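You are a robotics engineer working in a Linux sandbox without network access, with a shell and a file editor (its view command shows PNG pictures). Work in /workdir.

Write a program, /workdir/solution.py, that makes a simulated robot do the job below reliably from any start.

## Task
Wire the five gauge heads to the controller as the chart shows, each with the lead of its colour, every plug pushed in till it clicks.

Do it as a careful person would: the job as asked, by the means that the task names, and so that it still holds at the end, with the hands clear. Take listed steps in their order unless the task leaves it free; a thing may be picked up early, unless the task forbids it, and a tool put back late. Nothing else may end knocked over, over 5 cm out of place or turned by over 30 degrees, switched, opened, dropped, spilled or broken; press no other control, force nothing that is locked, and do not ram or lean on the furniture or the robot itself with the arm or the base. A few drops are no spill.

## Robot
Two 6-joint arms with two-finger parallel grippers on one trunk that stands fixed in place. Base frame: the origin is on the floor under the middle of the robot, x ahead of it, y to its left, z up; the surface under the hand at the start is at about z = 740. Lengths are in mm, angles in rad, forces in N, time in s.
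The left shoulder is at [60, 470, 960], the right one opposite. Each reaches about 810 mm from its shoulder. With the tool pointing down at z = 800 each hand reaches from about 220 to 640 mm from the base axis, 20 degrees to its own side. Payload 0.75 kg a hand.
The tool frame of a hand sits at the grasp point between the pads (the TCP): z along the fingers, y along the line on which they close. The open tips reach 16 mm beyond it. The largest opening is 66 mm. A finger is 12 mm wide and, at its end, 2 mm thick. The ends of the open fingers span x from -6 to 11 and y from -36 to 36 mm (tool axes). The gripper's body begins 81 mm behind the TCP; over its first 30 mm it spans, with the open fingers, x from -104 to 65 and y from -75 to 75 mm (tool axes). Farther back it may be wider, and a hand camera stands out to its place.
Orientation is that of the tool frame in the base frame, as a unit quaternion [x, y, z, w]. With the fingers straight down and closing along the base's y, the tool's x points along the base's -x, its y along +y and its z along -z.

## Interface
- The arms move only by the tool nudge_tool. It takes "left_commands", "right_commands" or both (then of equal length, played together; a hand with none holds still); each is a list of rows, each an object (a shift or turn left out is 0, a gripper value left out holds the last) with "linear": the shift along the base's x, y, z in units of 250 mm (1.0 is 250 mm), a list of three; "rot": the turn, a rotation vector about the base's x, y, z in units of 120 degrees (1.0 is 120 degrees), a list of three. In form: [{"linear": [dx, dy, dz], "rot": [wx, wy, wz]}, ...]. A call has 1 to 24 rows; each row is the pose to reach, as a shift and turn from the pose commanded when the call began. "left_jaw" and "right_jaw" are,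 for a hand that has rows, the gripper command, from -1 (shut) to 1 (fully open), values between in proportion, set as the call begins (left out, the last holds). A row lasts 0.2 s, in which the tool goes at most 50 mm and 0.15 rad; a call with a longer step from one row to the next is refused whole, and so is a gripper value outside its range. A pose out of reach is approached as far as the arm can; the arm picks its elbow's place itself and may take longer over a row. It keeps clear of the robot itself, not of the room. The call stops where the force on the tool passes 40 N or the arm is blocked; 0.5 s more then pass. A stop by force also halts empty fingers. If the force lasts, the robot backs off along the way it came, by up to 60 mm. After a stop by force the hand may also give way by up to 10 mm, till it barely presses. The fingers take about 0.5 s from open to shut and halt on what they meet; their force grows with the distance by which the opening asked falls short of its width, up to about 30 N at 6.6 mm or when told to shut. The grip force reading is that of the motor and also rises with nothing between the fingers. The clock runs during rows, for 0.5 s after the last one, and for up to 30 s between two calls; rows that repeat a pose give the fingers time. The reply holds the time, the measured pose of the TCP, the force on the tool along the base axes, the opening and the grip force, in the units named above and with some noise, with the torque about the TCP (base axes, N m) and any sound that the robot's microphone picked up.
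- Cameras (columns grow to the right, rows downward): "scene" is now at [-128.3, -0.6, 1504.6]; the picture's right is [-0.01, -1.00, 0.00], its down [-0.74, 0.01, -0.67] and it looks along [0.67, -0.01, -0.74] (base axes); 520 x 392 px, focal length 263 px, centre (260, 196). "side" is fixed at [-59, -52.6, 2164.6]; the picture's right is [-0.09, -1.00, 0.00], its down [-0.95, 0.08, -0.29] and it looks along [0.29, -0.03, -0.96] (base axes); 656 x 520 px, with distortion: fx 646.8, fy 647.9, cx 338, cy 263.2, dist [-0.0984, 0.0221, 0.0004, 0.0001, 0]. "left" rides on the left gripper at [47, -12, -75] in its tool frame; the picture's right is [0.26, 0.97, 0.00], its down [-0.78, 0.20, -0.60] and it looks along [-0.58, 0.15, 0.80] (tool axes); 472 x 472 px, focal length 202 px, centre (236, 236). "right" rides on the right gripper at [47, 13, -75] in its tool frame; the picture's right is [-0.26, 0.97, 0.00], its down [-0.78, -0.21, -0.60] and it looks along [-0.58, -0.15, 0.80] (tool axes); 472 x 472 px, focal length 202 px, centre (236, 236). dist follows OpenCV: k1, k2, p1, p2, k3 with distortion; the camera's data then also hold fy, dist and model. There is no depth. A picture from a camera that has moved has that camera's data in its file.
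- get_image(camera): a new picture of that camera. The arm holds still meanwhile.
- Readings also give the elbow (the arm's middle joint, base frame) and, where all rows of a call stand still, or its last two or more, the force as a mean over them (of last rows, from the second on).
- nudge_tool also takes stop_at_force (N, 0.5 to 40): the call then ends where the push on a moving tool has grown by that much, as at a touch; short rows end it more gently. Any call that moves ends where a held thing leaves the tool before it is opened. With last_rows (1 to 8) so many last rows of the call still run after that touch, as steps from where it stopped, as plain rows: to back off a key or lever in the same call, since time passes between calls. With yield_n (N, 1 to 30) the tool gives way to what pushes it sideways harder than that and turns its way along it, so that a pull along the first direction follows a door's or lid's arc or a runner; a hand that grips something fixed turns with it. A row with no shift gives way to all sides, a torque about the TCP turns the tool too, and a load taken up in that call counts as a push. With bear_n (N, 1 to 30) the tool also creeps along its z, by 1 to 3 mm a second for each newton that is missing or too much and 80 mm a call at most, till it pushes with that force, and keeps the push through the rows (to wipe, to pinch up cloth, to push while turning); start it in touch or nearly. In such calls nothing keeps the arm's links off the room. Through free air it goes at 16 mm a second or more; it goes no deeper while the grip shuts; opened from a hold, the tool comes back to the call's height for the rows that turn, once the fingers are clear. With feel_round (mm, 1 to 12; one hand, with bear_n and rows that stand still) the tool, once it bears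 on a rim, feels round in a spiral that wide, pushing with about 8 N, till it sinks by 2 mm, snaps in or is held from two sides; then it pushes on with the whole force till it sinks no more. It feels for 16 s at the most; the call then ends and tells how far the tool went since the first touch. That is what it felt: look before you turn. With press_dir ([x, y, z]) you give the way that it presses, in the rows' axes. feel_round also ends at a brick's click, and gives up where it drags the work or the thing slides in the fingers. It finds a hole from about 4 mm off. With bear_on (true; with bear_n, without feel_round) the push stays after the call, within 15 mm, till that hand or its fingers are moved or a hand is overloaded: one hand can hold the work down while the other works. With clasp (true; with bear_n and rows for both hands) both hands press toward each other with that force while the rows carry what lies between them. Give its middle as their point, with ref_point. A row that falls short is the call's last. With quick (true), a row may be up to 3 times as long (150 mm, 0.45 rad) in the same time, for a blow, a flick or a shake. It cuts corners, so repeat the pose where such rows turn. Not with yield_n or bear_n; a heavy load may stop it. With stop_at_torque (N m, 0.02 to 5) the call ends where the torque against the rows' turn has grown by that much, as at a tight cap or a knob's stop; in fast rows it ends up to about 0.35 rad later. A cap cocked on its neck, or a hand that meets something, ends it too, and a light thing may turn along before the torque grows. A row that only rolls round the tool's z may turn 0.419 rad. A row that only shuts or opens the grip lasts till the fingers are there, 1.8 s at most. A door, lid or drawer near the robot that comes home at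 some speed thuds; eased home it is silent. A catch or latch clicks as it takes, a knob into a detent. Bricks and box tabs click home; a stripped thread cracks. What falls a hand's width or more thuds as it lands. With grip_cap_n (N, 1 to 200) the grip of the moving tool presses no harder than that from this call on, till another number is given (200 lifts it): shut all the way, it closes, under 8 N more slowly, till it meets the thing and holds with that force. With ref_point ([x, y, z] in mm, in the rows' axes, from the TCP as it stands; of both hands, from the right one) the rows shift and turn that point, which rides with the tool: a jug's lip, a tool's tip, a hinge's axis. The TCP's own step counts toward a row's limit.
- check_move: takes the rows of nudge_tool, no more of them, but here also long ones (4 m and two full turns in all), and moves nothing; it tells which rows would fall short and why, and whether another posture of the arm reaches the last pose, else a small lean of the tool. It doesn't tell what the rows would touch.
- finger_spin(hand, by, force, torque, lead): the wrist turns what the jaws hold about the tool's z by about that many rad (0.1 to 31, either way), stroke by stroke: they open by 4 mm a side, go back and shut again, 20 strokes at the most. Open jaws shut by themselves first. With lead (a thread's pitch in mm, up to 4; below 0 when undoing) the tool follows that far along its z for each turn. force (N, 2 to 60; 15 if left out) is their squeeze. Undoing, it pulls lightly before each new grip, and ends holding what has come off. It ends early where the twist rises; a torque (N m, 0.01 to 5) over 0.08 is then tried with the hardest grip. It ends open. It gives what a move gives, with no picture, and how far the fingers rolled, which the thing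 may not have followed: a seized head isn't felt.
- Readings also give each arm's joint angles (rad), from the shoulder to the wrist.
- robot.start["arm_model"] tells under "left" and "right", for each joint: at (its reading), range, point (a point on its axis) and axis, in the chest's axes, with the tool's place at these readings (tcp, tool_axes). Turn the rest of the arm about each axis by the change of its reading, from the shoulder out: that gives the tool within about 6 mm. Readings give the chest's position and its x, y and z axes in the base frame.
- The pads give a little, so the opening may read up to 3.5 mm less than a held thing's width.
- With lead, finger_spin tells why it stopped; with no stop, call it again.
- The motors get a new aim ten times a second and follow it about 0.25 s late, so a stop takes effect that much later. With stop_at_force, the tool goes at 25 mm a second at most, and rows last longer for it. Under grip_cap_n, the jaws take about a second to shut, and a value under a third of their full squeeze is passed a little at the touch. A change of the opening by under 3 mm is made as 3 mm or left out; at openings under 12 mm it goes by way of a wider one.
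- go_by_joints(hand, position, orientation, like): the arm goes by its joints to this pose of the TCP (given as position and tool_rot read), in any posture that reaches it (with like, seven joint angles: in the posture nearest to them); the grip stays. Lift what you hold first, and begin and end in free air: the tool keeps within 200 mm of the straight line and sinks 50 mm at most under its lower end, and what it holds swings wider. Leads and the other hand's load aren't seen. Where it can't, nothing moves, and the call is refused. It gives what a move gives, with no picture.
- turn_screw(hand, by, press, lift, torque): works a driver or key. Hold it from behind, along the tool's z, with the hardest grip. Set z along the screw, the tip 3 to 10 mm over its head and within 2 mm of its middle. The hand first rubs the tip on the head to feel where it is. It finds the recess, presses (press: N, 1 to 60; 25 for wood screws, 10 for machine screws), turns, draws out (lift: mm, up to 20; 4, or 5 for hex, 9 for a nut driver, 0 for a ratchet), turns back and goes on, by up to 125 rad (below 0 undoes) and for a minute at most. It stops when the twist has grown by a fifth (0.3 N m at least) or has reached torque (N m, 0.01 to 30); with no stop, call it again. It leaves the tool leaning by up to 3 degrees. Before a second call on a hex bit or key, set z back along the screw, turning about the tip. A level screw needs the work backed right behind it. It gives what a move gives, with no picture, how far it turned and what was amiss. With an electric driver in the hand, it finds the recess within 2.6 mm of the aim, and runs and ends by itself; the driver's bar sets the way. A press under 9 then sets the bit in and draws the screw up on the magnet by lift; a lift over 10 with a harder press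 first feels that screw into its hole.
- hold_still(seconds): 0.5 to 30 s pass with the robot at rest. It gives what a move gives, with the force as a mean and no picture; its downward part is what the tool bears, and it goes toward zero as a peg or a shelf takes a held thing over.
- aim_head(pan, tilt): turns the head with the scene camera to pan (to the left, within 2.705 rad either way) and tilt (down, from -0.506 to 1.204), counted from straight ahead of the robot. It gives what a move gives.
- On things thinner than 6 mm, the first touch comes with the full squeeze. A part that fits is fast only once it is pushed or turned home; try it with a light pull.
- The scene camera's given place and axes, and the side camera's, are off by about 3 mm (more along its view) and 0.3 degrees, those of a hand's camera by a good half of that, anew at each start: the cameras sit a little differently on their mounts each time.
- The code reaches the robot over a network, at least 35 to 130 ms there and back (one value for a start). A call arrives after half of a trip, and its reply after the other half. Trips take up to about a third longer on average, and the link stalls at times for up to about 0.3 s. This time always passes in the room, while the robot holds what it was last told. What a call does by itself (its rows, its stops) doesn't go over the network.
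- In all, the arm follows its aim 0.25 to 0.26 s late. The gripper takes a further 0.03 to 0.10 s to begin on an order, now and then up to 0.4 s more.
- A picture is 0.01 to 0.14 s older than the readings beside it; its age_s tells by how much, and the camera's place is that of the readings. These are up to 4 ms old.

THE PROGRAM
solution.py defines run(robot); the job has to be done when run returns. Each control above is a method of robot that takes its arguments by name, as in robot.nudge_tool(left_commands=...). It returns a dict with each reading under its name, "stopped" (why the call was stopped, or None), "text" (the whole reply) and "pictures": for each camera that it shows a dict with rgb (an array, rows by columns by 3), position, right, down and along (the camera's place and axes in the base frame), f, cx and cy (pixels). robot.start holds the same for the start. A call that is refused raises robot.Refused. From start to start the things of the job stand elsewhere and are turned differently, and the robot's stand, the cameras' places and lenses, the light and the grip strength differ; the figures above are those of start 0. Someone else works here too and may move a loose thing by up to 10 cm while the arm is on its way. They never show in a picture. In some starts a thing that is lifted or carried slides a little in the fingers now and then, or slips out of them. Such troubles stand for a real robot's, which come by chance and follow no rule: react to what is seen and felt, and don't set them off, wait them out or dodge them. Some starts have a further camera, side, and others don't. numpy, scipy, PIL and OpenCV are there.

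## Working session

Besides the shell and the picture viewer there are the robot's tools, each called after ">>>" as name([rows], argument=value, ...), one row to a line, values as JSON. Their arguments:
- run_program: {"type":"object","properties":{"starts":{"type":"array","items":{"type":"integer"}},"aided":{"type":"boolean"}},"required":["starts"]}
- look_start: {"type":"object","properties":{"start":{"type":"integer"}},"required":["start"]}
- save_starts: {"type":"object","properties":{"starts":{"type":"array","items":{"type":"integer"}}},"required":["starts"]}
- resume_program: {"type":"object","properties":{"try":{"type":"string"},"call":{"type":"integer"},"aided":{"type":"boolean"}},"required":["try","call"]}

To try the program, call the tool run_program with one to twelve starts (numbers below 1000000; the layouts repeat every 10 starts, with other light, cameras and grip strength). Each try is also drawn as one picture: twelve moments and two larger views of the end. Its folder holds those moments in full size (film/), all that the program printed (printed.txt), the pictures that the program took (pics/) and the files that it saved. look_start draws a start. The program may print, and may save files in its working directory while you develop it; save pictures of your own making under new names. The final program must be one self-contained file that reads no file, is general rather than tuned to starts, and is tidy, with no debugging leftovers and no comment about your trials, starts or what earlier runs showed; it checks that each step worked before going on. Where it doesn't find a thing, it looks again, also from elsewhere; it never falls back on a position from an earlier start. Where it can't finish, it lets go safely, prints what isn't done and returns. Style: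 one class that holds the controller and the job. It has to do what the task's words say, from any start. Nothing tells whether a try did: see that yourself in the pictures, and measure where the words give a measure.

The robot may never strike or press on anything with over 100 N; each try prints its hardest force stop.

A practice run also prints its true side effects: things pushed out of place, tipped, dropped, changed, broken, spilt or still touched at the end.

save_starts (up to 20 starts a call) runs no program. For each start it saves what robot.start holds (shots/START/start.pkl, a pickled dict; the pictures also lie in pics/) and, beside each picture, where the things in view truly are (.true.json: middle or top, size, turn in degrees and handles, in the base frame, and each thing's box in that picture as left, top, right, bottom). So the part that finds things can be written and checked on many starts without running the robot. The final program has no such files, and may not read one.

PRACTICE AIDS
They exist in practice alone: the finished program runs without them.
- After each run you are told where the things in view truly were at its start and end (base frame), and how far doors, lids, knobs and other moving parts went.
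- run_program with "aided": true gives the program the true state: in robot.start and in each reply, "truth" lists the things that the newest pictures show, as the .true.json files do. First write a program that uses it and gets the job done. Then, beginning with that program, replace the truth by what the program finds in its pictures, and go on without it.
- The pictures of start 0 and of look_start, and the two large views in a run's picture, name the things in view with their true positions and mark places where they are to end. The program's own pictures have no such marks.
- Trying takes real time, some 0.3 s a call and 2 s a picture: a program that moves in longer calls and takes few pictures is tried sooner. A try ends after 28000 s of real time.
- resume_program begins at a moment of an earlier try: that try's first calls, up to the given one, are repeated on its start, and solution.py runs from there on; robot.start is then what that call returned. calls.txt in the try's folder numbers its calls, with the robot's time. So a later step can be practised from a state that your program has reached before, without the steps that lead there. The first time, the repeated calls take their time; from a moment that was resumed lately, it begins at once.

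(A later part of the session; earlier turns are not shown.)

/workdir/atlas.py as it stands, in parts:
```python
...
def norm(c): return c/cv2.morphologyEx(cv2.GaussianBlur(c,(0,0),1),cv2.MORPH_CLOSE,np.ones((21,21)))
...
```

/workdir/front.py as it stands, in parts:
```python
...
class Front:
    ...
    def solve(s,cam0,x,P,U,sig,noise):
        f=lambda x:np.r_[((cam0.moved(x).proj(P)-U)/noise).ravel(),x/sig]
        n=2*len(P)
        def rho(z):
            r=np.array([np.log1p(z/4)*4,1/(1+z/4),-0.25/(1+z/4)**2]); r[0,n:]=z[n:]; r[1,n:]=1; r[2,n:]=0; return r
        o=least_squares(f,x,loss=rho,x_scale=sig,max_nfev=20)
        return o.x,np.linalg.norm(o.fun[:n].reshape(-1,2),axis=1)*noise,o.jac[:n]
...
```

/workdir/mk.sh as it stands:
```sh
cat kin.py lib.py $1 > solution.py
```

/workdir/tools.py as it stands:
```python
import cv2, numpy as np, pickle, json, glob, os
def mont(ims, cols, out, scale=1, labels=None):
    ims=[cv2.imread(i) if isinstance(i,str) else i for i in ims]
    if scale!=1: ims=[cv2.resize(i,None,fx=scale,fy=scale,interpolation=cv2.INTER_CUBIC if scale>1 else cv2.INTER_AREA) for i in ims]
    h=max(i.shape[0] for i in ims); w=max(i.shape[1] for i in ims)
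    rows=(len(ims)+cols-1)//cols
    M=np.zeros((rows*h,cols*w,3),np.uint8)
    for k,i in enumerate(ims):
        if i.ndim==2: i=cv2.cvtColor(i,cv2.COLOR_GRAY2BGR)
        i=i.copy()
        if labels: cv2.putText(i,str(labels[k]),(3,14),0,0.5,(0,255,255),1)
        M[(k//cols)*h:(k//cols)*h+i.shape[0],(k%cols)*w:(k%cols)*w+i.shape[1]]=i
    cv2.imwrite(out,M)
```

```bash
cd /workdir && mkdir -p src && cat > src/00_head.py <<'EOF'
"""Wire five gauge heads to their controller with two arms and their cameras.

Poses are 4 x 4 matrices in the base frame; lengths are in mm, angles in rad unless
a name says degrees. The rig's frame has its origin in the middle of socket CH3,
x into the sockets and y to the left. A plug's frame has its origin in the middle of
its body, x towards its nose and z across its thin side.
"""
import base64
from types import SimpleNamespace

import cv2
import numpy as np
from scipy.ndimage import gaussian_filter1d
from scipy.optimize import lsq_linear
from scipy.spatial.transform import Rotation

HANDS = ('left', 'right')
SIDE = {'left': 1, 'right': -1}
JOINTS = [0, 1, 3, 4, 5, 6]

# The bench, the rig and the leads as built.
GAUGES = {'A': 310, 'B': 240, 'C': 170, 'D': -170, 'E': -240}
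CHANNELS = {'CH1': 84, 'CH2': 42, 'CH3': 0, 'CH4': -42, 'CH5': -84}
SOCKETS = {**GAUGES, **CHANNELS}
TABLE = 740.
SOCKET_HEIGHT = 55.
BODY = np.array([15., 8., 7.])
NOSE = 11.
TIP = BODY[0] + NOSE

# The lettering of the rig's front, three pixels to the millimetre, as a PNG.
FRONT_SCALE, FRONT_LEFT, FRONT_TOP = 3., 345., 44.
FRONT_INK = @INK@
# Parts of the front that are matched one by one: y, z, half width, half height.
PATCHES = np.array(
    [p for y in GAUGES.values() for p in
     [(y, 0, 10, 7), (y, 17, 11, 9), (y + 9, -16.5, 9, 5.5), (y - 9, -16.5, 9, 5.5)]]
    + [p for y in CHANNELS.values() for p in [(y, 0, 10, 8), (y + 6, 24, 12, 8), (y - 12, 24, 7, 8)]]
    + [(y, -39.5, 11, 6) for y in range(90, -91, -20)])

# Sections of a finger along the tool's z: z, x from, x to, thickness.
FINGER = [(16.5, -4, 6, 2), (-30, -22, 21, 20), (-46, -31, 32, 26), (-56, -31, 32, 27),
          (-60, -25, 25, 26), (-75, -25, 25, 26)]


def frame(position=(0, 0, 0), rotation=np.eye(3)):
    pose = np.eye(4)
    pose[:3, :3], pose[:3, 3] = rotation, position
    return pose


def turn(axes, *degrees):
    return Rotation.from_euler(axes, degrees if len(axes) > 1 else degrees[0], degrees=True).as_matrix()


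def apply(pose, points):
    return np.asarray(points, float) @ pose[:3, :3].T + pose[:3, 3]


def inverse(pose):
    return frame(-pose[:3, 3] @ pose[:3, :3], pose[:3, :3].T)


def moved(pose, step):
    """The pose shifted by step[:3] and turned about its own origin by step[3:]."""
    step = np.asarray(step, float)
    rotation = cv2.Rodrigues(step[3:])[0] if len(step) > 3 else np.eye(3)
    return frame(pose[:3, 3] + step[:3], rotation @ pose[:3, :3])


def gap(start, end):
    """The step that moves one pose onto another."""
    rotation = Rotation.from_matrix(end[:3, :3] @ start[:3, :3].T)
    return np.r_[end[:3, 3] - start[:3, 3], rotation.as_rotvec()]


def heading(pose):
    return np.degrees(np.arctan2(pose[1, 0], pose[0, 0]))


def grid(*axes):
    return np.stack(np.meshgrid(*axes, indexing='ij'), -1).reshape(-1, len(axes))


def tool_frame(position, yaw=0., tilt=0., lean=0.):
    """Fingers down, their ends swung by tilt towards yaw and by lean to its left."""
    return frame(position, turn('ZXY', yaw, lean, -tilt) @ np.diag([-1., 1., -1.]))


def project(view, points, pose=None):
    pose = view.pose if pose is None else pose
    local = (np.asarray(points, float) - pose[:3, 3]) @ pose[:3, :3]
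    return local[..., :2] / np.maximum(local[..., 2:], 1e-3) * view.f + view.centre


def pixel_rates(view, points, pose, pivot):
    """How the points' pixels change as they are moved about the pivot: n x 2 x 6."""
    local = (points - pose[:3, 3]) @ pose[:3, :3]
    depth = local[:, 2, None, None]
    rates = view.f / depth * (pose[:3, :2].T - local[:, :2, None] / depth * pose[:3, 2])
    return np.concatenate([rates, np.cross((points - pivot)[:, None], rates)], 2)


def sample(image, pixels):
    return cv2.remap(image, pixels.astype(np.float32), None, cv2.INTER_LINEAR)


def peak(before, at, after):
    return np.clip(0.5 * (before - after) / (before - 2 * at + after - 1e-9), -1, 1)


EOF
cat > src/10_arm.py <<'EOF'
class Wiring:
    """The controller of both arms and the wiring job."""

    def __init__(self, robot):
        self.robot = robot
        self.reply = robot.start
        self.heard = []
        self.arms = {hand: self.arm_model(hand) for hand in HANDS}
        self.front = self.front_picture()
        self.plug_parts = self.plug_model()
        self.sightings = []
        self.errors = np.zeros(40)
        self.errors_prior = np.zeros(40)
        self.spread = np.r_[10, 12, 3, .015, [.04] * 4, 2 * ([.04] * 6 + [1.5] * 3 + [.003] * 3 + [2.] * 3 + [0])]
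        self.rig = None

    # ----------------------------------------------------------------- the arms

    def arm_model(self, hand):
        start = self.robot.start
        model = start['arm_model'][hand]
        chest = frame(start['chest position'], Rotation.from_matrix(np.array(start['chest axes']).T).as_matrix())
        axes = np.array(model['axis'])[JOINTS] @ chest[:3, :3].T
        tool = self.read_tool(hand)
        arm = SimpleNamespace(
            rest=np.array(model['at'])[JOINTS], limits=np.array(model['range'])[JOINTS],
            points=apply(chest, np.array(model['point'])[JOINTS]),
            axes=axes / np.linalg.norm(axes, axis=1)[:, None],
            tool=chest @ frame(model['tcp'], Rotation.from_matrix(np.array(model['tool_axes']).T).as_matrix()),
            mount=inverse(tool) @ self.camera_pose(start['pictures'][hand]),
            errors=slice(8, 23) if hand == 'left' else slice(24, 39),
            lag=np.array([[-2, -18, -28, 3, 8, -3], [2, 18, -14, 3, 14, -3]]) / 1000,
            way=np.ones(6), command=tool, width=start[hand + '_grip_width'])
        arm.joints = arm.rest.copy()
        arm.aim = arm.rest.copy()
        return arm

    def read_tool(self, hand):
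        return frame(self.reply[hand + '_position'], Rotation.from_quat(self.reply[hand + '_tool_rot']).as_matrix())

    def forward(self, hand, joints):
        """The tool's pose at these joint angles, and its rates of change with them."""
        arm = self.arms[hand]
        rotation, shift = np.eye(3), np.zeros(3)
        axes, points = np.empty((6, 3)), np.empty((6, 3))
        for k in range(6):
            axes[k], points[k] = rotation @ arm.axes[k], rotation @ arm.points[k] + shift
            rotation = rotation @ cv2.Rodrigues(arm.axes[k] * (joints[k] - arm.rest[k]))[0]
            shift = points[k] - rotation @ arm.points[k]
        pose = frame(shift, rotation) @ arm.tool
        return pose, np.vstack([np.cross(axes, pose[:3, 3] - points).T, axes.T])

    def solve_joints(self, hand, pose, joints, model=None):
        """Joint angles near the given ones for a pose, and by how much they miss it."""
        model = model or self.forward
        limits = self.arms[hand].limits
        weight = np.array([1, 1, 1, 200, 200, 200.])
        for _ in range(30):
            reached, rates = model(hand, joints)[:2]
            miss = gap(reached, pose) * weight
            if np.abs(miss).max() < 0.01:
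                break
            rates = rates * weight[:, None]
            step = np.linalg.solve(rates.T @ rates + 4 * np.eye(6), rates.T @ miss)
            joints = np.clip(joints + step * min(1, 0.4 / np.abs(step).max()), limits[:, 0], limits[:, 1])
        return joints, np.linalg.norm(miss)

    def true_forward(self, hand, joints):
        """As forward, with the errors that the cameras have found; also the joints' loads."""
        errors = self.errors[self.arms[hand].errors]
        pose, rates = self.forward(hand, joints)
        load = (rates[2] + np.cross(rates[3:].T, -110 * pose[:3, 2])[:, 2])[1:5] / 1000
        pose, rates = self.forward(hand, joints + errors[:6] + np.r_[0, self.errors[4:8] * load, 0])
        return moved(pose, errors[12:15]), rates, load

    def tool(self, hand):
        return self.true_forward(hand, self.arms[hand].joints)[0]

    def mount(self, hand):
        arm = self.arms[hand]
        return moved(arm.mount, self.errors[arm.errors][6:12])

    def call(self, control, **arguments):
        """Run one of the robot's controls and take in its readings."""
        self.reply = getattr(self.robot, control)(**arguments)
        self.heard += [line for line in self.reply['text'].lower().split('\n') if 'sound' in line or 'click' in line]
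        for hand, arm in self.arms.items():
            joints = np.array(self.reply[hand + '_joint angles'])[JOINTS]
            pose, rates = self.forward(hand, joints)
            weight = np.array([8, 8, 8, 1000, 1000, 1000.])
            rates = rates * weight[:, None]
            miss = gap(pose, self.read_tool(hand)) * weight
            arm.joints = joints + np.linalg.solve(rates.T @ rates + 3000. ** 2 * np.eye(6), rates.T @ miss)
            arm.width = self.reply[hand + '_grip_width']

    def wait(self, seconds=0.5):
        self.call('hold_still', seconds=seconds)

    def send(self, hand, poses, opening=None, **options):
        """Command these poses of the read tool in turn; tell whether the arm went unstopped."""
        arm = self.arms[hand]
        if opening is not None:
            options[hand + '_jaw'] = float(np.clip(opening / 33 - 1, -1, 1))
        for first in range(0, len(poses), 24):
            part = poses[first:first + 24]
            steps = [gap(arm.command, pose) for pose in part]
            rows = [{'linear': (s[:3] / 250).tolist(), 'rot': (s[3:] / np.radians(120)).tolist()} for s in steps]
            self.call('nudge_tool', **{hand + '_commands': rows}, **options)
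            if self.reply['stopped'] or 'out of reach' in self.reply['text']:
                self.recover(hand)
                return False
            arm.command = part[-1]
            for pose in part[2::3] + part[-1:]:
                arm.aim = self.solve_joints(hand, pose, arm.aim)[0]
        return True

    def recover(self, hand):
        """After a stop, command the pose that the arm has, so that the command is known."""
        arm = self.arms[hand]
        arm.aim = arm.joints + arm.lag.mean(0)
        arm.command = self.forward(hand, arm.aim)[0]
        self.call('go_by_joints', hand=hand, position=arm.command[:3, 3].tolist(),
                  orientation=Rotation.from_matrix(arm.command[:3, :3]).as_quat().tolist())

    @staticmethod
    def line(start, end, pace=40., least=1):
        step = gap(start, end)
        count = int(np.ceil(max(np.linalg.norm(step[:3]) / pace, np.linalg.norm(step[3:]) / 0.13, least)))
        return [moved(start, step * k / count) for k in range(1, count + 1)]

    def drive(self, hand, joints, opening=None, pace=40., least=1, **options):
        """Bring the joints to these readings, allowing for and learning their friction."""
        arm = self.arms[hand]
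        before = arm.joints
        need = joints - before
        moving = np.abs(need) > 0.0004
        way = np.where(moving, np.sign(need), arm.way)
        side = (way > 0).astype(int), np.arange(6)
        aim = np.where(moving, joints + arm.lag[side], arm.aim)
        aim = np.clip(aim, arm.limits[:, 0] + 0.005, arm.limits[:, 1] - 0.005)
        if not self.send(hand, self.line(arm.command, self.forward(hand, aim)[0], pace, least), opening, **options):
            return False
        went = (arm.joints - before) * way
        surprise = arm.aim - arm.joints - arm.lag[side]
        gain = np.where(went > 0.001, [.6, .9, .7, .5, .5, .5], 1.) * moving
        change = np.clip(gain * surprise, -0.02, 0.02)
        arm.lag[side] += change
        arm.lag[1 - side[0], side[1]] += change * [.5, 0, .3, 1, 1, 1]
        arm.way = way
        return True

    def joints_for(self, hand, pose, joints=None):
        """The readings at which the tool truly has this pose, or None if there are none."""
        joints = self.arms[hand].joints if joints is None else joints
        start = self.true_forward(hand, joints)[0]
        for between in self.line(start, pose, 120.)[2:-1:3] + [pose]:
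            joints, miss = self.solve_joints(hand, between, joints, self.true_forward)
        return joints if miss < 1 else None

    def go(self, hand, pose, opening=None, pace=40., within=None, **options):
        """Move the tool straight to a true pose, and correct it till it is within so many mm."""
        for attempt in range(4):
            joints = self.joints_for(hand, pose)
            if joints is None or not self.drive(hand, joints, opening, pace, 1 + (attempt > 0), **options):
                return False
            if within is None or np.linalg.norm(gap(self.tool(hand), pose)[:3]) < within:
                break
        return True

    def grip(self, hand, opening):
        self.send(hand, [self.arms[hand].command] * 2, opening)
        return self.arms[hand].width

EOF
cat > src/20_see.py <<'EOF'
    # -------------------------------------------------------------- the cameras

    @staticmethod
    def camera_pose(picture):
        axes = np.array([picture['right'], picture['down'], picture['along']]).T
        return frame(picture['position'], Rotation.from_matrix(axes).as_matrix())

    def look(self, camera):
        """A new picture with the true pose of its camera and the mask of what no finger hides."""
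        if camera in HANDS:
            self.wait()
        picture = self.robot.get_image(camera=camera)['pictures'][camera]
        return self.view_of(camera, picture)

    def view_of(self, camera, picture):
        view = SimpleNamespace(camera=camera, rgb=np.ascontiguousarray(picture['rgb']), f=picture['f'],
                               centre=np.array([picture['cx'], picture['cy']]) - 0.5,
                               pose=self.camera_pose(picture))
        view.free = np.ones(view.rgb.shape[:2], np.uint8)
        if camera in HANDS:
            arm = self.arms[camera]
            read = view.pose @ inverse(arm.mount)
            read[:3, 3] = self.reply[camera + '_position']
            view.joints = self.solve_joints(camera, read, arm.joints)[0]
            view.tool = self.true_forward(camera, view.joints)[0]
            view.pose = view.tool @ self.mount(camera)
            view.fingers = {side: self.finger_mask(view, side * (arm.width / 2 + 0.3)) for side in (1, -1)}
            view.free -= cv2.dilate(view.fingers[1] | view.fingers[-1], np.ones((5, 5)))
        return view

    def finger_mask(self, view, pad):
        mask = np.zeros(view.rgb.shape[:2], np.uint8)
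        rings = [[(x, pad + np.sign(pad) * t, z) for x in (x0, x1) for t in (0, thick)] for z, x0, x1, thick in FINGER]
        for lower, upper in zip(rings, rings[1:]):
            corners = project(view, lower + upper, self.mount(view.camera))
            cv2.fillConvexPoly(mask, cv2.convexHull(np.clip(corners, -5000, 5000).round().astype(np.int32)), 1)
        return mask

    # ------------------------------------------------------------------ the rig

    def find_rig(self, view):
        """The rig's place from the head's picture, by its five white gauge heads."""
        marks = [(x, y, 40, .1) for x in (10, 40, 70) for y in range(-100, 101, 20)]
        for y in GAUGES.values():
            marks += [(x, y + d, 30, 1) for x in (5, 15, 30, 45, 54) for d in (-17, 17)]
            marks += [(x, y + d, 30, 1) for x in (5, 54) for d in (-8, 0, 8)]
            marks += [(0, y + d, z, .8) for z in (-15, 0, 15) for d in (-17, 17)]
            marks += [(x, y + d, z, 0) for x, z in ((0, -35), (0, -48), (-25, -55)) for d in (-17, -8, 0, 8, 17)]
            marks += [(72, y + d, 30, 0) for d in (-17, 17)]
            marks += [(x, y + d, 30, 0) for x in (5, 17, 30, 42, 54) for d in (-35, 35)]
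        x, y, z, shade = np.array(marks).T
        shade = (shade - shade.mean()) / np.linalg.norm(shade - shade.mean())
        light = np.sqrt(view.rgb.min(2).astype(np.float32))
        places = grid(np.arange(420, 660, 12.), np.arange(-300, 300, 10.), np.radians(np.arange(-16, 17, 4.)))
        for size in (3, 1, 0):
            cos, sin = np.cos(places[:, 2:]), np.sin(places[:, 2:])
            points = np.stack([places[:, :1] + cos * x - sin * y, places[:, 1:2] + sin * x + cos * y,
                               TABLE + SOCKET_HEIGHT + z + 0 * cos], -1)
            seen = sample(light, project(view, points))
            seen -= seen.mean(1, keepdims=True)
            scores = seen @ shade / (np.linalg.norm(seen, axis=1) + 1e-6)
            best = places[scores.argmax()]
            places = best + size * grid(*[np.arange(-4, 5)] * 3) * [1, 1, 0.004]
        return np.r_[best[:2], TABLE + SOCKET_HEIGHT, best[2]] if scores.max() > 0.55 else None

    @staticmethod
    def front_picture():
        ink = cv2.imdecode(np.frombuffer(base64.b64decode(FRONT_INK), np.uint8), cv2.IMREAD_GRAYSCALE)
        height, width = ink.shape
        fine = np.full((4 * height, 4 * width), 0.12, np.float32)
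        boxes = [(0, -6, 114, 46, .2)] + [(y, 3, 22.6, 27.3, .8) for y in GAUGES.values()]
        boxes += [(y, 0, *box) for y in SOCKETS.values() for box in ((7.4, 5.4, .58), (6.4, 4.4, .03))]
        for y, z, wide, high, shade in boxes:
            edges = np.array([FRONT_TOP - z - high, FRONT_TOP - z + high, FRONT_LEFT - y - wide, FRONT_LEFT - y + wide])
            top, bottom, left, right = np.round((edges * FRONT_SCALE + .5) * 4).astype(int)
            fine[top:bottom, left:right] = shade
        on_gauge = np.abs(FRONT_LEFT - np.arange(width) / FRONT_SCALE) > 130
        plain = cv2.resize(fine, (width, height), interpolation=cv2.INTER_AREA)
        return np.where(ink > 0, np.where(on_gauge, .08, .7), plain).astype(np.float32)

    def match_front(self, view, pose, reach):
        """For each patch in view, its likeness at all shifts up to reach; pose is in the rig's frame."""
        lens = np.array([[view.f, 0, view.centre[0]], [0, view.f, view.centre[1]], [0, 0, 1]])
        plane = np.array([[0, 0, 0], [-1 / FRONT_SCALE, 0, FRONT_LEFT], [0, -1 / FRONT_SCALE, FRONT_TOP]])
        plane[:, 2] -= pose[:3, 3]
        warp, size = lens @ pose[:3, :3].T @ plane, self.front.shape[::-1]
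        grey = cv2.cvtColor(view.rgb, cv2.COLOR_RGB2GRAY).astype(np.float32)
        margin = int(reach * FRONT_SCALE)
        flat = np.pad(cv2.warpPerspective(grey, warp, size, flags=cv2.INTER_CUBIC | cv2.WARP_INVERSE_MAP),
                      margin, 'edge')
        free = cv2.warpPerspective(view.free, warp, size, flags=cv2.INTER_NEAREST | cv2.WARP_INVERSE_MAP)
        matches = []
        for y, z, wide, high in PATCHES:
            point = np.array([0, y, z])
            edges = np.array([FRONT_TOP - z - high, FRONT_TOP - z + high, FRONT_LEFT - y - wide, FRONT_LEFT - y + wide])
            top, bottom, left, right = np.round(edges * FRONT_SCALE).astype(int) + [0, 1, 0, 1]
            pixels = project(view, point + np.array([[0, 0, 0], [0, 1, 0], [0, 0, 1]]), pose)
            detail = np.linalg.norm(pixels[1:] - pixels[0], axis=1)
            if ((point - pose[:3, 3]) @ pose[:3, 2] < 30 or detail.min() < 0.45
                    or free[top:bottom, left:right].mean() < (0.97 if reach < 5 else 0.3)):
                continue
            blur = 0.75 * FRONT_SCALE / detail
            patch = cv2.GaussianBlur(self.front[top - 9:bottom + 9, left - 9:right + 9], (0, 0), blur[0], None, blur[1])
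            around = flat[top:bottom + 2 * margin, left:right + 2 * margin]
            matches.append((point, cv2.matchTemplate(around, patch[9:-9, 9:-9], cv2.TM_CCOEFF_NORMED)))
        return matches

    def front_points(self, view, pose, reach):
        points, pixels, scores = [], [], []
        for point, match in self.match_front(view, pose, reach):
            middle = len(match) // 2
            row, column = np.unravel_index(match.argmax(), match.shape)
            if match[row, column] > 0.62 and 0 < min(row, column) and max(row, column) < 2 * middle:
                shift = [0, column + peak(*match[row, column - 1:column + 2]) - middle,
                         row + peak(*match[row - 1:row + 2, column]) - middle]
                points.append(point)
                pixels.append(project(view, point - np.array(shift) / FRONT_SCALE, pose))
                scores.append(match[row, column])
        return np.array(points), np.array(pixels), np.array(scores)

    def fit_front(self, view, reach, doubt):
        """The camera's pose in the rig's frame, from the front's lettering and sockets."""
        expected = inverse(self.rig) @ view.pose
        starts, stages = [expected], [(4.5, 1.), (3, .4), (1.7, .25)]
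        if reach > 5:
            matches = self.match_front(view, expected, reach)
            if not matches:
                return None
            slack = int(reach / 5 * FRONT_SCALE) * 2 + 1
            votes = sum(cv2.dilate(np.maximum(match, 0) ** 3, np.ones((slack, slack))) for _, match in matches)
            votes, starts = cv2.GaussianBlur(votes, (0, 0), slack / 3), []
            for _ in range(4):
                row, column = np.unravel_index(votes.argmax(), votes.shape)
                starts.append(moved(expected, np.r_[0, column - len(votes) // 2, row - len(votes) // 2] / FRONT_SCALE))
                cv2.circle(votes, (int(column), int(row)), int(7 * FRONT_SCALE), 0, -1)
            stages = [(8, 2.)] * (reach > 10) + stages
        best, prior = None, np.linalg.inv(doubt)
        for pose in starts:
            for search, noise in stages:
                points, pixels, scores = self.front_points(view, pose, search)
                if len(points) < 2:
                    break
                for _ in range(6):
                    misses = project(view, points, pose) - pixels
                    weight = 1 / noise / np.sqrt(1 + (misses ** 2).sum(1) / (2 * noise) ** 2)
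                    rates = -(pixel_rates(view, points, pose, pose[:3, 3]) * weight[:, None, None]).reshape(-1, 6)
                    rest = (misses * weight[:, None]).ravel()
                    pose = moved(pose, -np.linalg.solve(rates.T @ rates + prior,
                                                        rates.T @ rest + prior @ gap(expected, pose)))
            else:
                good = np.linalg.norm(misses, axis=1) < 0.9
                score = (scores[good] - 0.5).sum()
                if best is None or score > best.score:
                    best = SimpleNamespace(pose=pose, score=score, count=good.sum(), rates=rates, rest=rest,
                                           points=points[good], pixels=pixels[good])
        return best

    def camera_in_rig(self, hand, joints):
        """Where the model puts a hand's camera in the rig's frame, and how that changes with the errors."""
        tool, rates, load = self.true_forward(hand, joints)
        camera = tool @ self.mount(hand)
        rates[:3] += np.cross(rates[3:].T, camera[:3, 3] - tool[:3, 3]).T
        change = np.zeros((6, len(self.errors)))
        change[:3, :3] = -np.eye(3)
        change[:, 3] = np.r_[np.cross(camera[:3, 3] - self.rig[:3, 3], [0, 0, 1]), 0, 0, -1]
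        change[:, 4:8] = rates[:, 1:5] * load
        change[:, self.arms[hand].errors] = np.hstack([rates, np.kron(np.eye(2), tool[:3, :3]), np.eye(6)[:, :3]])
        return inverse(self.rig) @ camera, np.kron(np.eye(2), self.rig[:3, :3].T) @ change

    def calibrate(self):
        """Fit the rig's place and the errors of the arms' readings to all sightings of the rig."""
        for _ in range(4):
            self.rig = frame(self.errors[:3], turn('z', np.degrees(self.errors[3])))
            normal = np.diag(1 / np.maximum(self.spread, 1e-3) ** 2)
            pull = normal @ (self.errors - self.errors_prior)
            for seen in self.sightings:
                pose, change = self.camera_in_rig(seen.hand, seen.joints)
                rest, rates = seen.rest + seen.rates @ gap(seen.pose, pose), seen.rates @ change
                seen.misfit = np.linalg.norm(rest)
                weight = 1 / (1 + (seen.misfit / 6) ** 2) if seen.settled else 1
                normal, pull = normal + weight * rates.T @ rates, pull + weight * rates.T @ rest
            self.errors = self.errors - np.linalg.solve(normal, pull)
        self.rig = frame(self.errors[:3], turn('z', np.degrees(self.errors[3])))
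        self.doubt = np.linalg.inv(normal)
        for seen in self.sightings:
            seen.settled = True

    def sight_rig(self, view, least=4):
        """Find the rig in a hand's picture and learn from it. Gives the rig's pose as that picture shows it."""
        hand = view.camera
        change = self.camera_in_rig(hand, view.joints)[1]
        scatter = np.diag([.35] * 3 + [.0015] * 3) ** 2
        doubt = change @ self.doubt @ change.T + 4 * scatter
        blur = np.sqrt(np.trace(doubt[:3, :3]) + 130 ** 2 * np.trace(doubt[3:, 3:]))
        fit = self.fit_front(view, min(2 * blur, 30), doubt)
        if fit is None or fit.count < least:
            return None
        basis, rates = np.linalg.qr(fit.rates)
        whiten = np.linalg.inv(np.linalg.cholesky(np.eye(len(rates)) + rates @ scatter @ rates.T))
        self.sightings.append(SimpleNamespace(hand=hand, joints=view.joints, pose=fit.pose, settled=False,
                                              rates=whiten @ rates, rest=whiten @ basis.T @ fit.rest))
        self.calibrate()
        view.tool = self.true_forward(hand, view.joints)[0]
        view.pose, view.front = view.tool @ self.mount(hand), fit
        return view.pose @ inverse(fit.pose)

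    # ---------------------------------------------------------------- the plugs

    @staticmethod
    def plug_model():
        """Points whose convex hulls are a plug's body, its boot, its cable's start and its nose's top."""
        corner = np.array([d for d in grid(*[[0, .4, 1, 2.4]] * 3) if d.max() > 2] + [np.ones(3)])
        corner = BODY - 2.1 + 2.1 * corner / np.linalg.norm(corner, axis=1)[:, None]
        angles = np.arange(24) * np.pi / 12

        def ring(x, radius):
            return np.c_[np.full(24, x), radius * np.cos(angles), radius * np.sin(angles)]

        return [(corner * grid(*[[-1, 1]] * 3)[:, None]).reshape(-1, 3), np.r_[ring(-15, 5.05), ring(-27, 2.85)],
                np.r_[ring(-27, 4), ring(-41, 7)], grid([BODY[0], TIP], [-5.95, 5.95], [3.95])]

    @staticmethod
    def likeness(rgb, colour):
        """How much each pixel looks like a lead of this colour, from 0 to 1."""
        smooth = cv2.GaussianBlur(rgb.astype(np.float32), (0, 0), 0.6)
        red, green, blue = smooth.transpose(2, 0, 1)
        light = smooth.max(2) + 14
        if colour == 'red':
            like = (red - np.maximum(green, blue) - 1.2 * np.maximum(green - blue, 0)) / light / 0.45
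        elif colour == 'green':
            like = (green - np.maximum(red, blue)) / light / 0.28
        elif colour == 'blue':
            like = (blue - np.maximum(red, green * 1.1)) / light / 0.25
        elif colour == 'yellow':
            like = (np.minimum(red, green * 1.25) - blue - 0.15 * light) / light / 0.45
        else:
            like = (smooth.min(2) - 60) / 90 - 3 * np.maximum(np.ptp(smooth, axis=2) / light - 0.22, 0)
        return np.clip(like, 0, 1)

    def outline(self, view, plug):
        """Points of a plug's outline in a picture: in its own frame, their pixels, normals and part."""
        hulls = []
        for part in self.plug_parts:
            pixels = project(view, apply(plug, part))
            order = cv2.convexHull(pixels.astype(np.float32), returnPoints=False)[:, 0]
            hulls.append((part[order], pixels[order]))
        found = []
        for index in (0, 1, 3):
            points, pixels = hulls[index]
            edges = np.roll(pixels, -1, 0) - pixels
            lengths = np.linalg.norm(edges, axis=1) + 1e-9
            ends = np.r_[0, np.cumsum(lengths)]
            along = np.linspace(0, ends[-1], int(np.clip(ends[-1] / 1.5, 8, 120)) + 2)[1:-1]
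            edge = np.searchsorted(ends, along) - 1
            share = ((along - ends[edge]) / lengths[edge])[:, None]
            points = points[edge] + (np.roll(points, -1, 0) - points)[edge] * share
            normals = edges[edge][:, ::-1] * [1, -1] / lengths[edge, None]
            spots = pixels[edge] + edges[edge] * share
            normals *= np.sign(((spots - pixels.mean(0)) * normals).sum(1))[:, None]
            keep = np.ones(len(spots), bool)
            for other, (_, hull) in enumerate(hulls):
                if other != index and (index, other) != (0, 3):
                    hull = hull.astype(np.float32)
                    keep &= [cv2.pointPolygonTest(hull, spot, True) < -1.2 for spot in spots.tolist()]
            found.append((points[keep], spots[keep], normals[keep], np.full(keep.sum(), index)))
        return [np.concatenate(column) for column in zip(*found)]

    @staticmethod
    def find_edges(image, spots, normals, reach):
        """Along each normal, the offset and strength of the best edge: a fall, or any change of colour."""
        offsets = np.arange(-reach - 2, reach + 2.01, 0.25)
        profiles = sample(image, spots[:, None] + normals[:, None] * offsets[:, None])
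        slope = 4 * gaussian_filter1d(profiles, 2.4, axis=1, order=1)
        slope = -slope if slope.ndim == 2 else np.linalg.norm(slope, axis=2)
        merit = slope * np.exp(-0.5 * (offsets / reach / 1.2) ** 2)
        merit[:, :8] = merit[:, -8:] = -1
        merit[:, 1:-1][(slope[:, 1:-1] < slope[:, :-2]) | (slope[:, 1:-1] < slope[:, 2:])] = -1
        rows, best = np.arange(len(spots)), np.clip(merit.argmax(1), 1, len(offsets) - 2)
        fine = peak(slope[rows, best - 1], slope[rows, best], slope[rows, best + 1])
        return offsets[best] + 0.25 * fine, np.where(merit[rows, best] > 0, slope[rows, best], 0)

    def fit_plug(self, view, like, expected, spread, free, start=None, reaches=(8, 5, 3, 2)):
        """Fit a plug's outline to a picture; spread is how far it may be from the expected pose, in its axes."""
        axes = np.kron(np.eye(2), expected[:3, :3])
        prior = axes @ np.diag(1 / np.square(spread)) @ axes.T
        plug, colours = expected if start is None else start, view.rgb.astype(np.float32)
        for reach in (*reaches, 1.2, 1.2):
            points, spots, normals, parts = self.outline(view, plug)
            if len(spots) < 8:
                return None
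            visible = sample(free.astype(np.float32), spots[None])[0] > 0.99
            if reach > 1.5:
                offsets, strength = self.find_edges(like, spots, normals, reach)
                use, noise = visible & (strength > 0.08) & (parts < 3), reach / 5
            else:
                offsets, strength = self.find_edges(colours, spots, normals, reach)
                use, noise = visible & (strength > 9), 0.25
            if use.sum() < 8:
                return None
            points, targets, normals = points[use], (spots + normals * offsets[:, None])[use], normals[use]
            for _ in range(3):
                placed = apply(plug, points)
                misses = ((project(view, placed) - targets) * normals).sum(1)
                rates = (pixel_rates(view, placed, view.pose, plug[:3, 3]) * normals[..., None]).sum(1)
                weight = 1 / (1 + (misses / noise / 1.5) ** 2) / noise ** 2 / 3
                normal = rates.T @ (rates * weight[:, None]) + prior
                plug = moved(plug, -np.linalg.solve(normal, rates.T @ (weight * misses) + prior @ gap(expected, plug)))
        agree = (np.abs(misses) < 0.6) & (parts[use] < 3)
        return SimpleNamespace(pose=plug, quality=agree.sum() / max(1, (visible & (parts < 3)).sum()),
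                               shown=visible[parts < 3].mean(), doubt=np.linalg.inv(normal), edges=targets)

EOF
cat > build.py <<'EOF'
import sys,glob,base64,cv2,textwrap
ink=cv2.imread('ink.png',0); b=base64.b64encode(cv2.imencode('.png',(ink>0).astype('uint8')*255,[cv2.IMWRITE_PNG_BILEVEL,1,cv2.IMWRITE_PNG_COMPRESSION,9])[1]).decode()
txt=''.join(open(f).read() for f in sorted(glob.glob('src/*.py')))
txt=txt.replace('@INK@','(\n'+'\n'.join("    '"+l+"'" for l in textwrap.wrap(b,108))+')')
open('core.py','w').write(txt)
extra=''.join('\n\n'+open(f).read() for f in sys.argv[1:])
open('solution.py','w').write(txt+extra)
EOF
python build.py && cat > t14.py <<'EOF'
from tools import *
from core import *
st=pickle.load(open('shots/2/start.pkl','rb'))
w=Wiring(SimpleNamespace(start=st))
L=pickle.load(open('runs/007_start2/log.pkl','rb')); ims=[]
for tag,cam,r,l in L:
    if tag!='jaw': continue
    w.reply=l; w.arms[cam].width=l['left_grip_width']; w.arms[cam].joints=np.array(l['left_joint angles'])[JOINTS]
    v=w.view_of(cam,r['pictures'][cam]); im=(255*(v.rgb[...,::-1]/255.)**.6).astype(np.uint8)
    for s in(1,-1): cv2.drawContours(im,cv2.findContours(v.fingers[s],cv2.RETR_LIST,cv2.CHAIN_APPROX_NONE)[0],-1,(0,0,255),1)
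    ims.append(im[::-1,::-1].copy())
mont(ims,3,'tmp/a.png',1.3)
EOF
python t14.py
```

```text
(no output)
```

View /workdir/tmp/a.png

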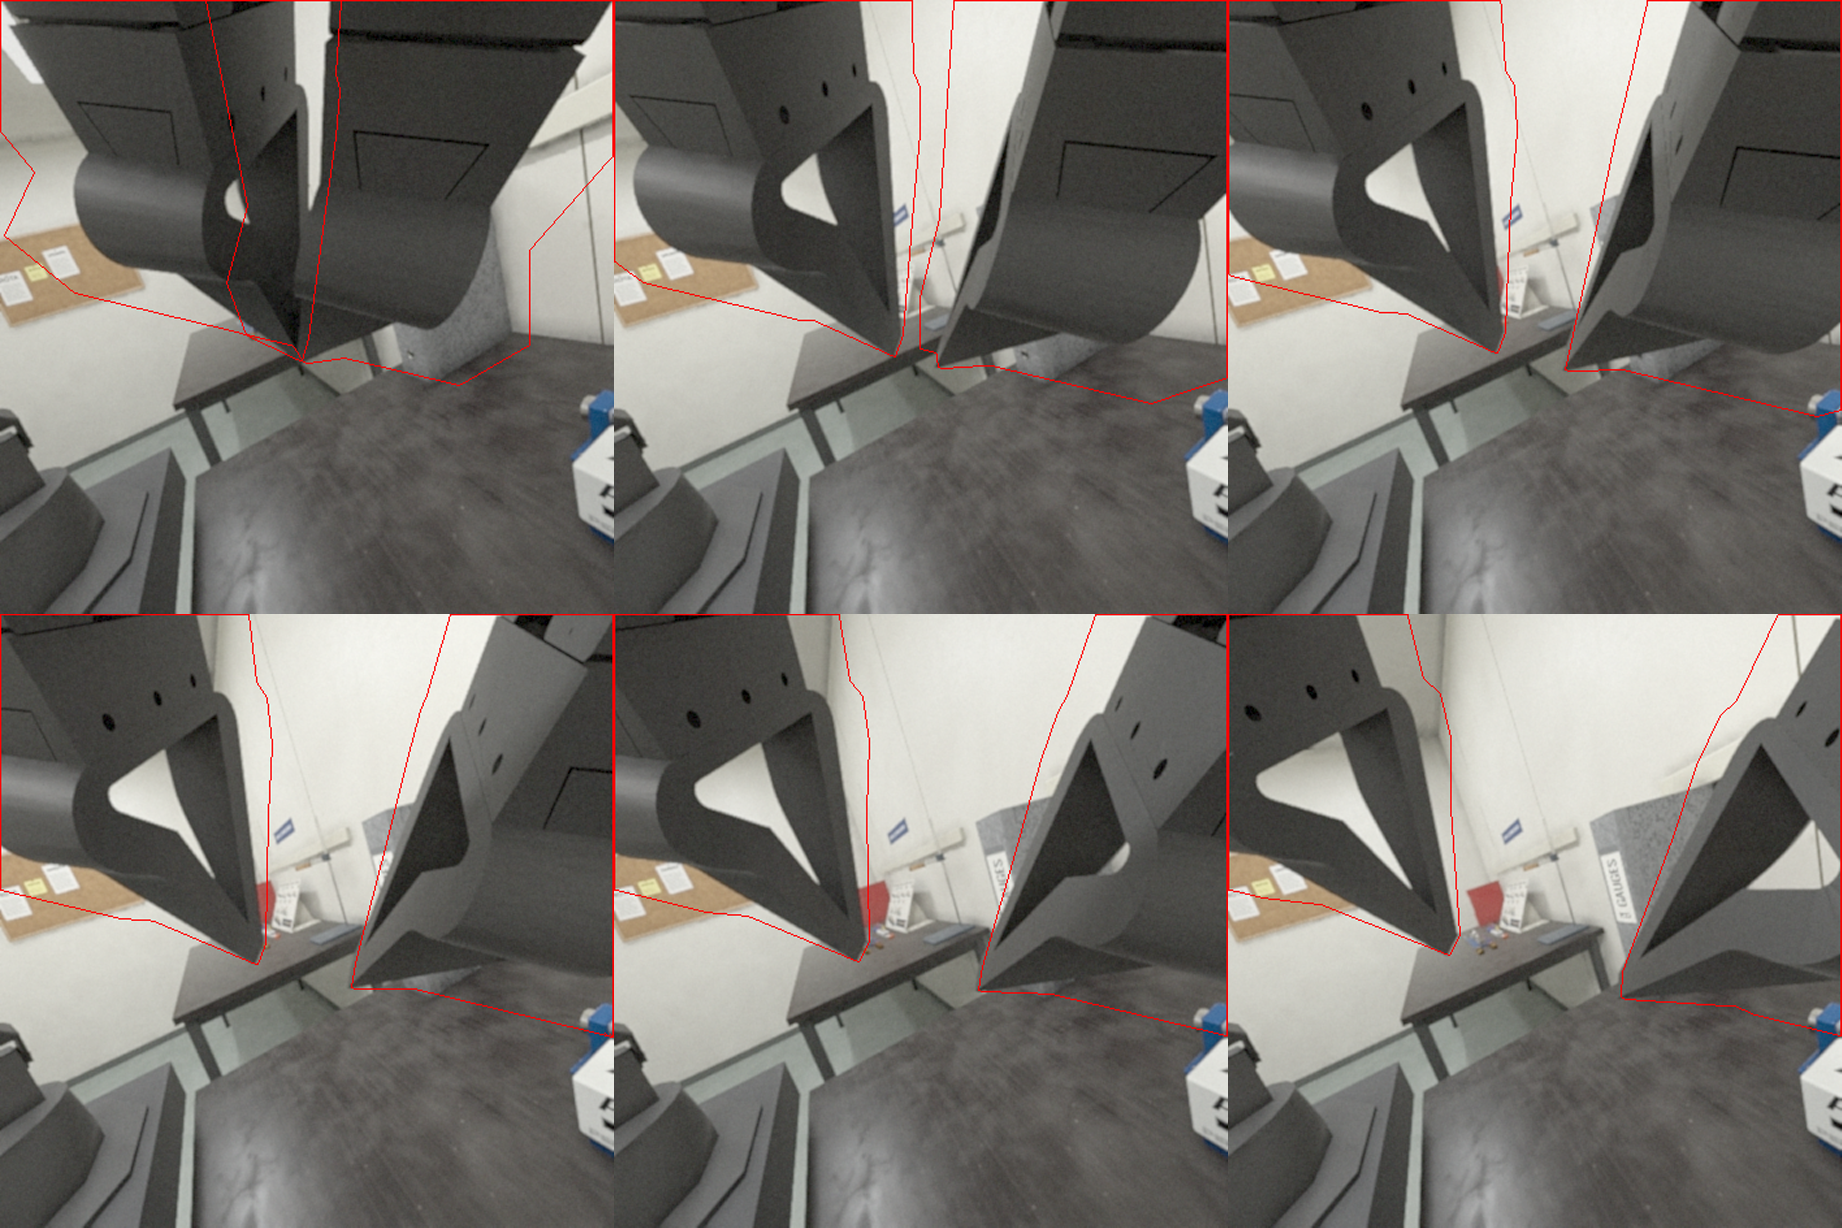

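```bash
cd /workdir && python - <<'EOF'
s=open('src/00_head.py').read()
a=s.index("# Sections of a finger"); b=s.index("def frame(")
s=s[:a]+'''# Sections of a finger along the tool's z: z, x from and to, y from and to beyond its pad.
FINGER = [(16.5, -4, 5.5, 0, 2), (0, -9, 9.5, 0, 9), (-38, -23, 21, 2, 22), (-50, -30, 30, 3, 25),
          (-57, -29, 29, 3, 26), (-60, -23, 22, 4, 26), (-75, -23, 22, 4, 26)]


'''+s[b:]
open('src/00_head.py','w').write(s)
s=open('src/20_see.py').read()
s=s.replace("rings = [[(x, pad + np.sign(pad) * t, z) for x in (x0, x1) for t in (0, thick)] for z, x0, x1, thick in FINGER]","rings = [[(x, pad + np.sign(pad) * y, ring[0]) for x in ring[1:3] for y in ring[3:]] for ring in FINGER]")
open('src/20_see.py','w').write(s)
EOF
python build.py && python t14.py && python -c "
import cv2; cv2.imwrite('tmp/a.png',cv2.resize(cv2.imread('tmp/a.png'),None,fx=.6,fy=.6,interpolation=cv2.INTER_AREA))"
cat > dev.py <<'EOF'
import pickle, time, traceback
np.set_printoptions(precision=2, suppress=True, linewidth=200)
def show(p):
    return f"{np.round(p[:3,3],1)} {np.round(Rotation.from_matrix(p[:3,:3]).as_euler('ZYX',degrees=True),1)}"
class Dev(Wiring):
    def __init__(s, robot):
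        s.f=open('log.txt','w'); s.views=[]; s.calls=[]; s.n=0; s.truth=robot.start.get('truth'); s.t0=time.time()
        super().__init__(robot)
    def say(s,*a):
        print(f"[{s.n} t{s.reply['clock']:.0f} r{time.time()-s.t0:.0f}]",*a,file=s.f); s.f.flush()
    def call(s,control,**k):
        n=len(s.heard); super().call(control,**k); s.n+=1
        s.calls.append((s.n,control,k,{a:b for a,b in s.reply.items() if a not in('pictures','truth','text')},{h:s.arms[h].aim.copy() for h in HANDS}))
        if s.reply['stopped']: s.say('STOP',s.reply['stopped'])
        if 'reach' in s.reply['text']: s.say('REACH',s.reply['text'][:300])
        if s.heard[n:]: s.say('HEARD',s.heard[n:])
    def look(s,cam):
        if cam in HANDS: s.wait()
        r=s.robot.get_image(camera=cam); s.n+=1; s.truth=r.get('truth')
        v=s.view_of(cam,r['pictures'][cam]); v.n=s.n; s.views.append(v); return v
    def sight_rig(s,view,least=4):
        before=inverse(s.rig)@view.pose
        r=super().sight_rig(view,least)
        if r is None: s.say('rig NOT seen',view.camera)
        else:
            g=gap(before,view.front.pose); s.say('rig',view.camera,'n',view.front.count,'score %.1f'%view.front.score,'jump',g[:3],np.degrees(g[3:]),'misfit %.1f'%s.sightings[-1].misfit,'local-global',(r[:3,3]-s.rig[:3,3]))
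        return r
    def save(s):
        for v in s.views:
            for k in('free','fingers','rgb'): v.__dict__.pop(k,None)
        pickle.dump(dict(views=s.views,calls=s.calls,errors=s.errors,sightings=s.sightings,arms=s.arms,rig=s.rig),open('dump.pkl','wb'))
EOF
cat > e7.py <<'EOF'
def setup(w):
    for h in HANDS: w.go(h,tool_frame([330,430*SIDE[h],950],0,10))
    w.errors[:4]=w.errors_prior[:4]=w.find_rig(w.look('scene')); w.calibrate(); w.say('coarse',w.errors[:4])
    for h in HANDS:
        s=SIDE[h]; y0=w.rig[1,3]; far=y0+(240 if s>0 else -200)
        for x,y,z,yaw,tilt in [(-110,(far+30*s)/2,880,0,20),(-90,far,860,0,25),(-60,far-40*s,830,-30*s,35),(-60,60*s,830,30*s,35),(-50,20*s,825,0,40),(-80,far-80*s,850,60*s,15)]:
            ok=w.go(h,tool_frame([w.rig[0,3]+x,y,z],yaw,tilt)); w.sight_rig(w.look(h))
        w.go(h,tool_frame([330,430*s,950],0,10))
    e=w.errors; w.say('rig',e[:4],'sag',np.degrees(e[4:8]))
    for h in HANDS:
        a=e[w.arms[h].errors]; w.say(h,np.degrees(a[:6]),a[6:9],np.degrees(a[9:12]),a[12:])
def plugs(w,col):
    return [frame(np.array(t['centre'],float),turn('z',t['yaw']+90))@frame([-2.6,0,0]) for t in w.truth if t['name']==col+' gauge plug']
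def held(w,h,v,col,exp):
    near=-SIDE[h]; free=1-cv2.dilate(v.fingers[near],np.ones((5,5)))
    f=w.fit_plug(v,w.likeness(v.rgb,col),v.tool@exp,[4,1.5,3,.02,.1,.02],free); v.fit=f
    rel=inverse(v.tool)@f.pose
    w.say('held q%.2f'%f.quality,show(inverse(tool_frame([0,0,0],0,35))[:4,:4].T@rel),'sd',np.sqrt(np.diag(f.doubt))[:3])
    return rel
def fine(w,h,rel,target,xs=1.5):
    arm=w.arms[h]; T,J,_=w.true_forward(h,arm.joints); tip=T@rel@frame([TIP,0,0])
    J=J.copy(); J[:3]+=np.cross(J[3:].T,tip[:3,3]-T[:3,3]).T
    W=1/np.array([xs,.15,.15,.015,.02,.015]); e=gap(tip,target)
    dq=lsq_linear(J*W[:,None]*arm.way,e*W,(0,np.inf)).x*arm.way
    w.drive(h,arm.joints+dq,least=2); status(w,h,rel,target,'fine')
def status(w,h,rel,target,tag):
    tip=w.tool(h)@rel@frame([TIP,0,0]); g=gap(w.sock,tip)
    w.say(tag,'tip',g[:3],np.degrees(g[3:]),'F',w.reply[h+'_wrist_force'],'w',w.arms[h].width); return g
def run(robot):
    w=Dev(robot)
    try:
        setup(w); w.look('scene'); P={c:sorted(plugs(w,c),key=lambda p:-p[1,3]) for c in('red','green','yellow','blue')}
        for h,col,i,name in [('left','red',0,'A'),('right','red',1,'CH2'),('left','yellow',0,'C'),('right','green',1,'D')]:
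            plug=P[col][i]; G=tool_frame([-6,0,12.5],0,35)
            w.go(h,moved(plug@G,[0,0,110]),opening=50); w.go(h,moved(plug@G,[0,0,40])); v=w.look(h)
            near=[p for p in plugs(w,col) if np.linalg.norm(p[:3,3]-plug[:3,3])<200]
            if near: plug=near[0]
            f=w.fit_plug(v,w.likeness(v.rgb,col),plug,[8,8,4,.03,.05,.1],v.free,reaches=(14,8,5,3,2)); v.fit=f; w.say('table',show(plug),'fit',show(f.pose),f.quality)
            plug=frame(f.pose[:3,3],turn('z',heading(f.pose)))
            w.go(h,moved(plug@G,[0,0,14]),opening=34); w.go(h,plug@G,pace=6,within=1.2); w.say('down',gap(plug@G,w.tool(h)),w.reply[h+'_wrist_force'])
            rel=inverse(w.tool(h))@plug; rel[1,3]=0
            w.say('grip',w.grip(h,0)); w.go(h,moved(w.tool(h),[0,0,70])); rel=held(w,h,w.look(h),col,rel)
            w.sock=w.rig@frame([0,SOCKETS[name],0]); at=lambda x,z=0:w.sock@frame([x-TIP,0,z])@inverse(rel)
            w.go(h,at(-70,30)); w.go(h,at(-35,25))
            for x,z in [(-35,25),(-28,0)]:
                w.go(h,at(x,z),within=3); v=w.look(h); r=w.sight_rig(v); rel=held(w,h,v,col,rel)
                if r is not None: w.sock=r@frame([0,SOCKETS[name],0])
            w.go(h,at(-20),pace=4); status(w,h,rel,None,'go')
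            for x in [-16,-12,-9,-6,-4,-2]:
                fine(w,h,rel,w.sock@frame([x,0,0]))
                if x==-6:
                    v=w.look(h); r=w.sight_rig(v); rel=held(w,h,v,col,rel); status(w,h,rel,None,'seen')
                    if r is not None: w.sock=r@frame([0,SOCKETS[name],0]); status(w,h,rel,None,'upd')
            n=len(w.heard)
            for k in range(14):
                w.send(h,w.line(w.arms[h].command,moved(w.arms[h].command,[2.5,0,0]),least=2)); g=status(w,h,rel,None,'push')
                if k==3: rel2=held(w,h,w.look(h),col,rel)
                if len(w.heard)>n or w.reply['stopped']: w.say(w.reply['text']); break
            v=w.look(h); w.sight_rig(v); rel2=held(w,h,v,col,rel); status(w,h,rel2,None,'end'); w.say([show(p) for p in plugs(w,col)])
            w.recover(h); w.grip(h,30); w.go(h,moved(w.tool(h),[-10,0,40])); v=w.look(h); w.say([show(p) for p in plugs(w,col)])
            w.go(h,moved(w.tool(h),[-60,0,60])); w.go(h,tool_frame([330,430*SIDE[h],950],0,10))
    except Exception: w.say(traceback.format_exc()); print('ERR')
    w.save()
EOF
python build.py dev.py e7.py
```

```text
(no output)
```

View /workdir/tmp/a.png

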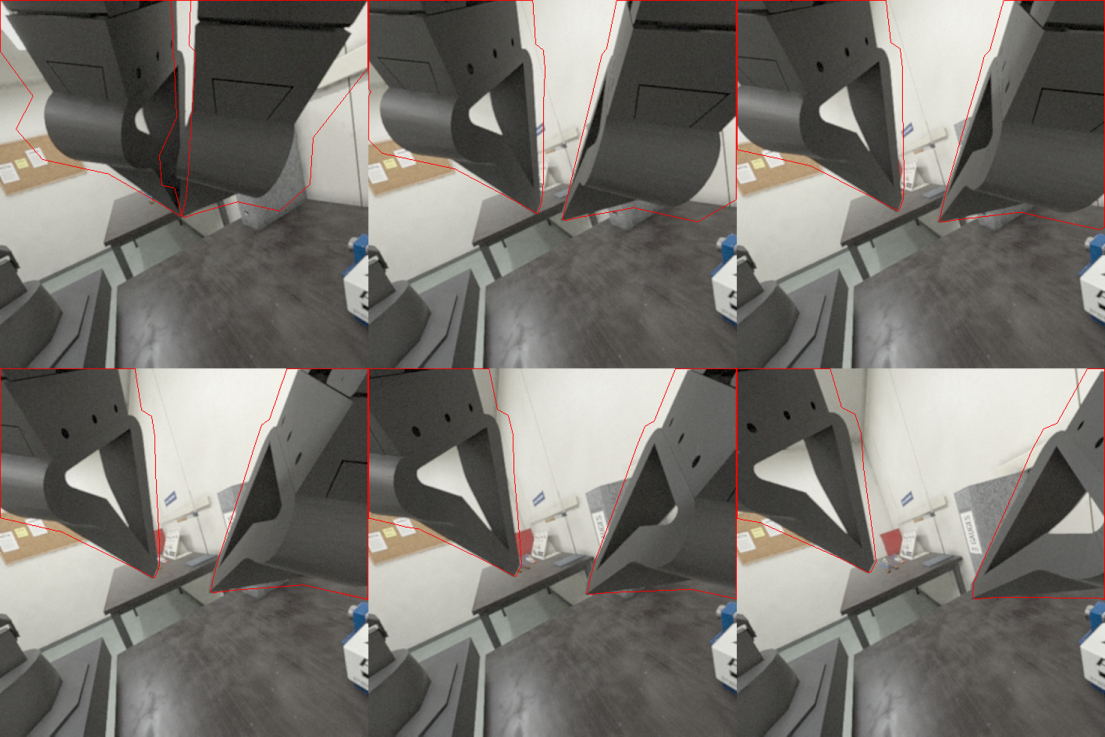

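>>> run_program(starts=[2], aided=true)

```text
start 2: the program ran to its end; ended at 11 s after 9 calls; force stops 0; side effects: none; picture: runs/008_start2/film.png
truly, at the start (base frame, mm): red gauge lead middle [342.0, -136.0, 744.0]; red gauge plug middle [343.0, 139.0, 747.0], turned 1.0 degrees; red gauge plug middle [351.0, -411.0, 747.0], turned -178.0 degrees; blue gauge lead middle [225.0, -98.0, 743.0]; blue gauge plug middle [205.0, 178.0, 747.0], turned 4.0 degrees; blue gauge plug middle [245.0, -374.0, 747.0], turned -176.0 degrees; yellow gauge lead middle [452.0, -117.0, 743.0]; yellow gauge plug middle [429.0, 158.0, 747.0], turned 5.0 degrees; yellow gauge plug middle [475.0, -393.0, 747.0], turned -175.0 degrees; green gauge lead middle [358.0, -18.0, 744.0]; green gauge plug middle [352.0, 257.0, 747.0], turned 4.0 degrees; green gauge plug middle [370.0, -293.0, 747.0], turned -175.0 degrees; white gauge lead middle [290.0, -135.0, 743.0]; white gauge plug middle [289.0, 141.0, 747.0], turned 0.0 degrees; white gauge plug middle [291.0, -412.0, 747.0], turned -180.0 degrees
truly, at the end (base frame, mm): red gauge lead middle [342.0, -136.0, 744.0]; red gauge plug middle [343.0, 139.0, 747.0], turned 1.0 degrees; red gauge plug middle [351.0, -411.0, 747.0], turned -178.0 degrees; blue gauge lead middle [225.0, -98.0, 743.0]; blue gauge plug middle [205.0, 178.0, 747.0], turned 4.0 degrees; blue gauge plug middle [245.0, -374.0, 747.0], turned -176.0 degrees; yellow gauge lead middle [452.0, -117.0, 743.0]; yellow gauge plug middle [429.0, 158.0, 747.0], turned 5.0 degrees; yellow gauge plug middle [475.0, -393.0, 747.0], turned -175.0 degrees; green gauge lead middle [358.0, -18.0, 744.0]; green gauge plug middle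 [352.0, 257.0, 747.0], turned 4.0 degrees; green gauge plug middle [370.0, -293.0, 747.0], turned -175.0 degrees; white gauge lead middle [290.0, -135.0, 743.0]; white gauge plug middle [289.0, 141.0, 747.0], turned 0.0 degrees; white gauge plug middle [291.0, -412.0, 747.0], turned -180.0 degrees; wiring chart middle [735.0, -91.0, 873.0], turned -87.0 degrees
ERR
```

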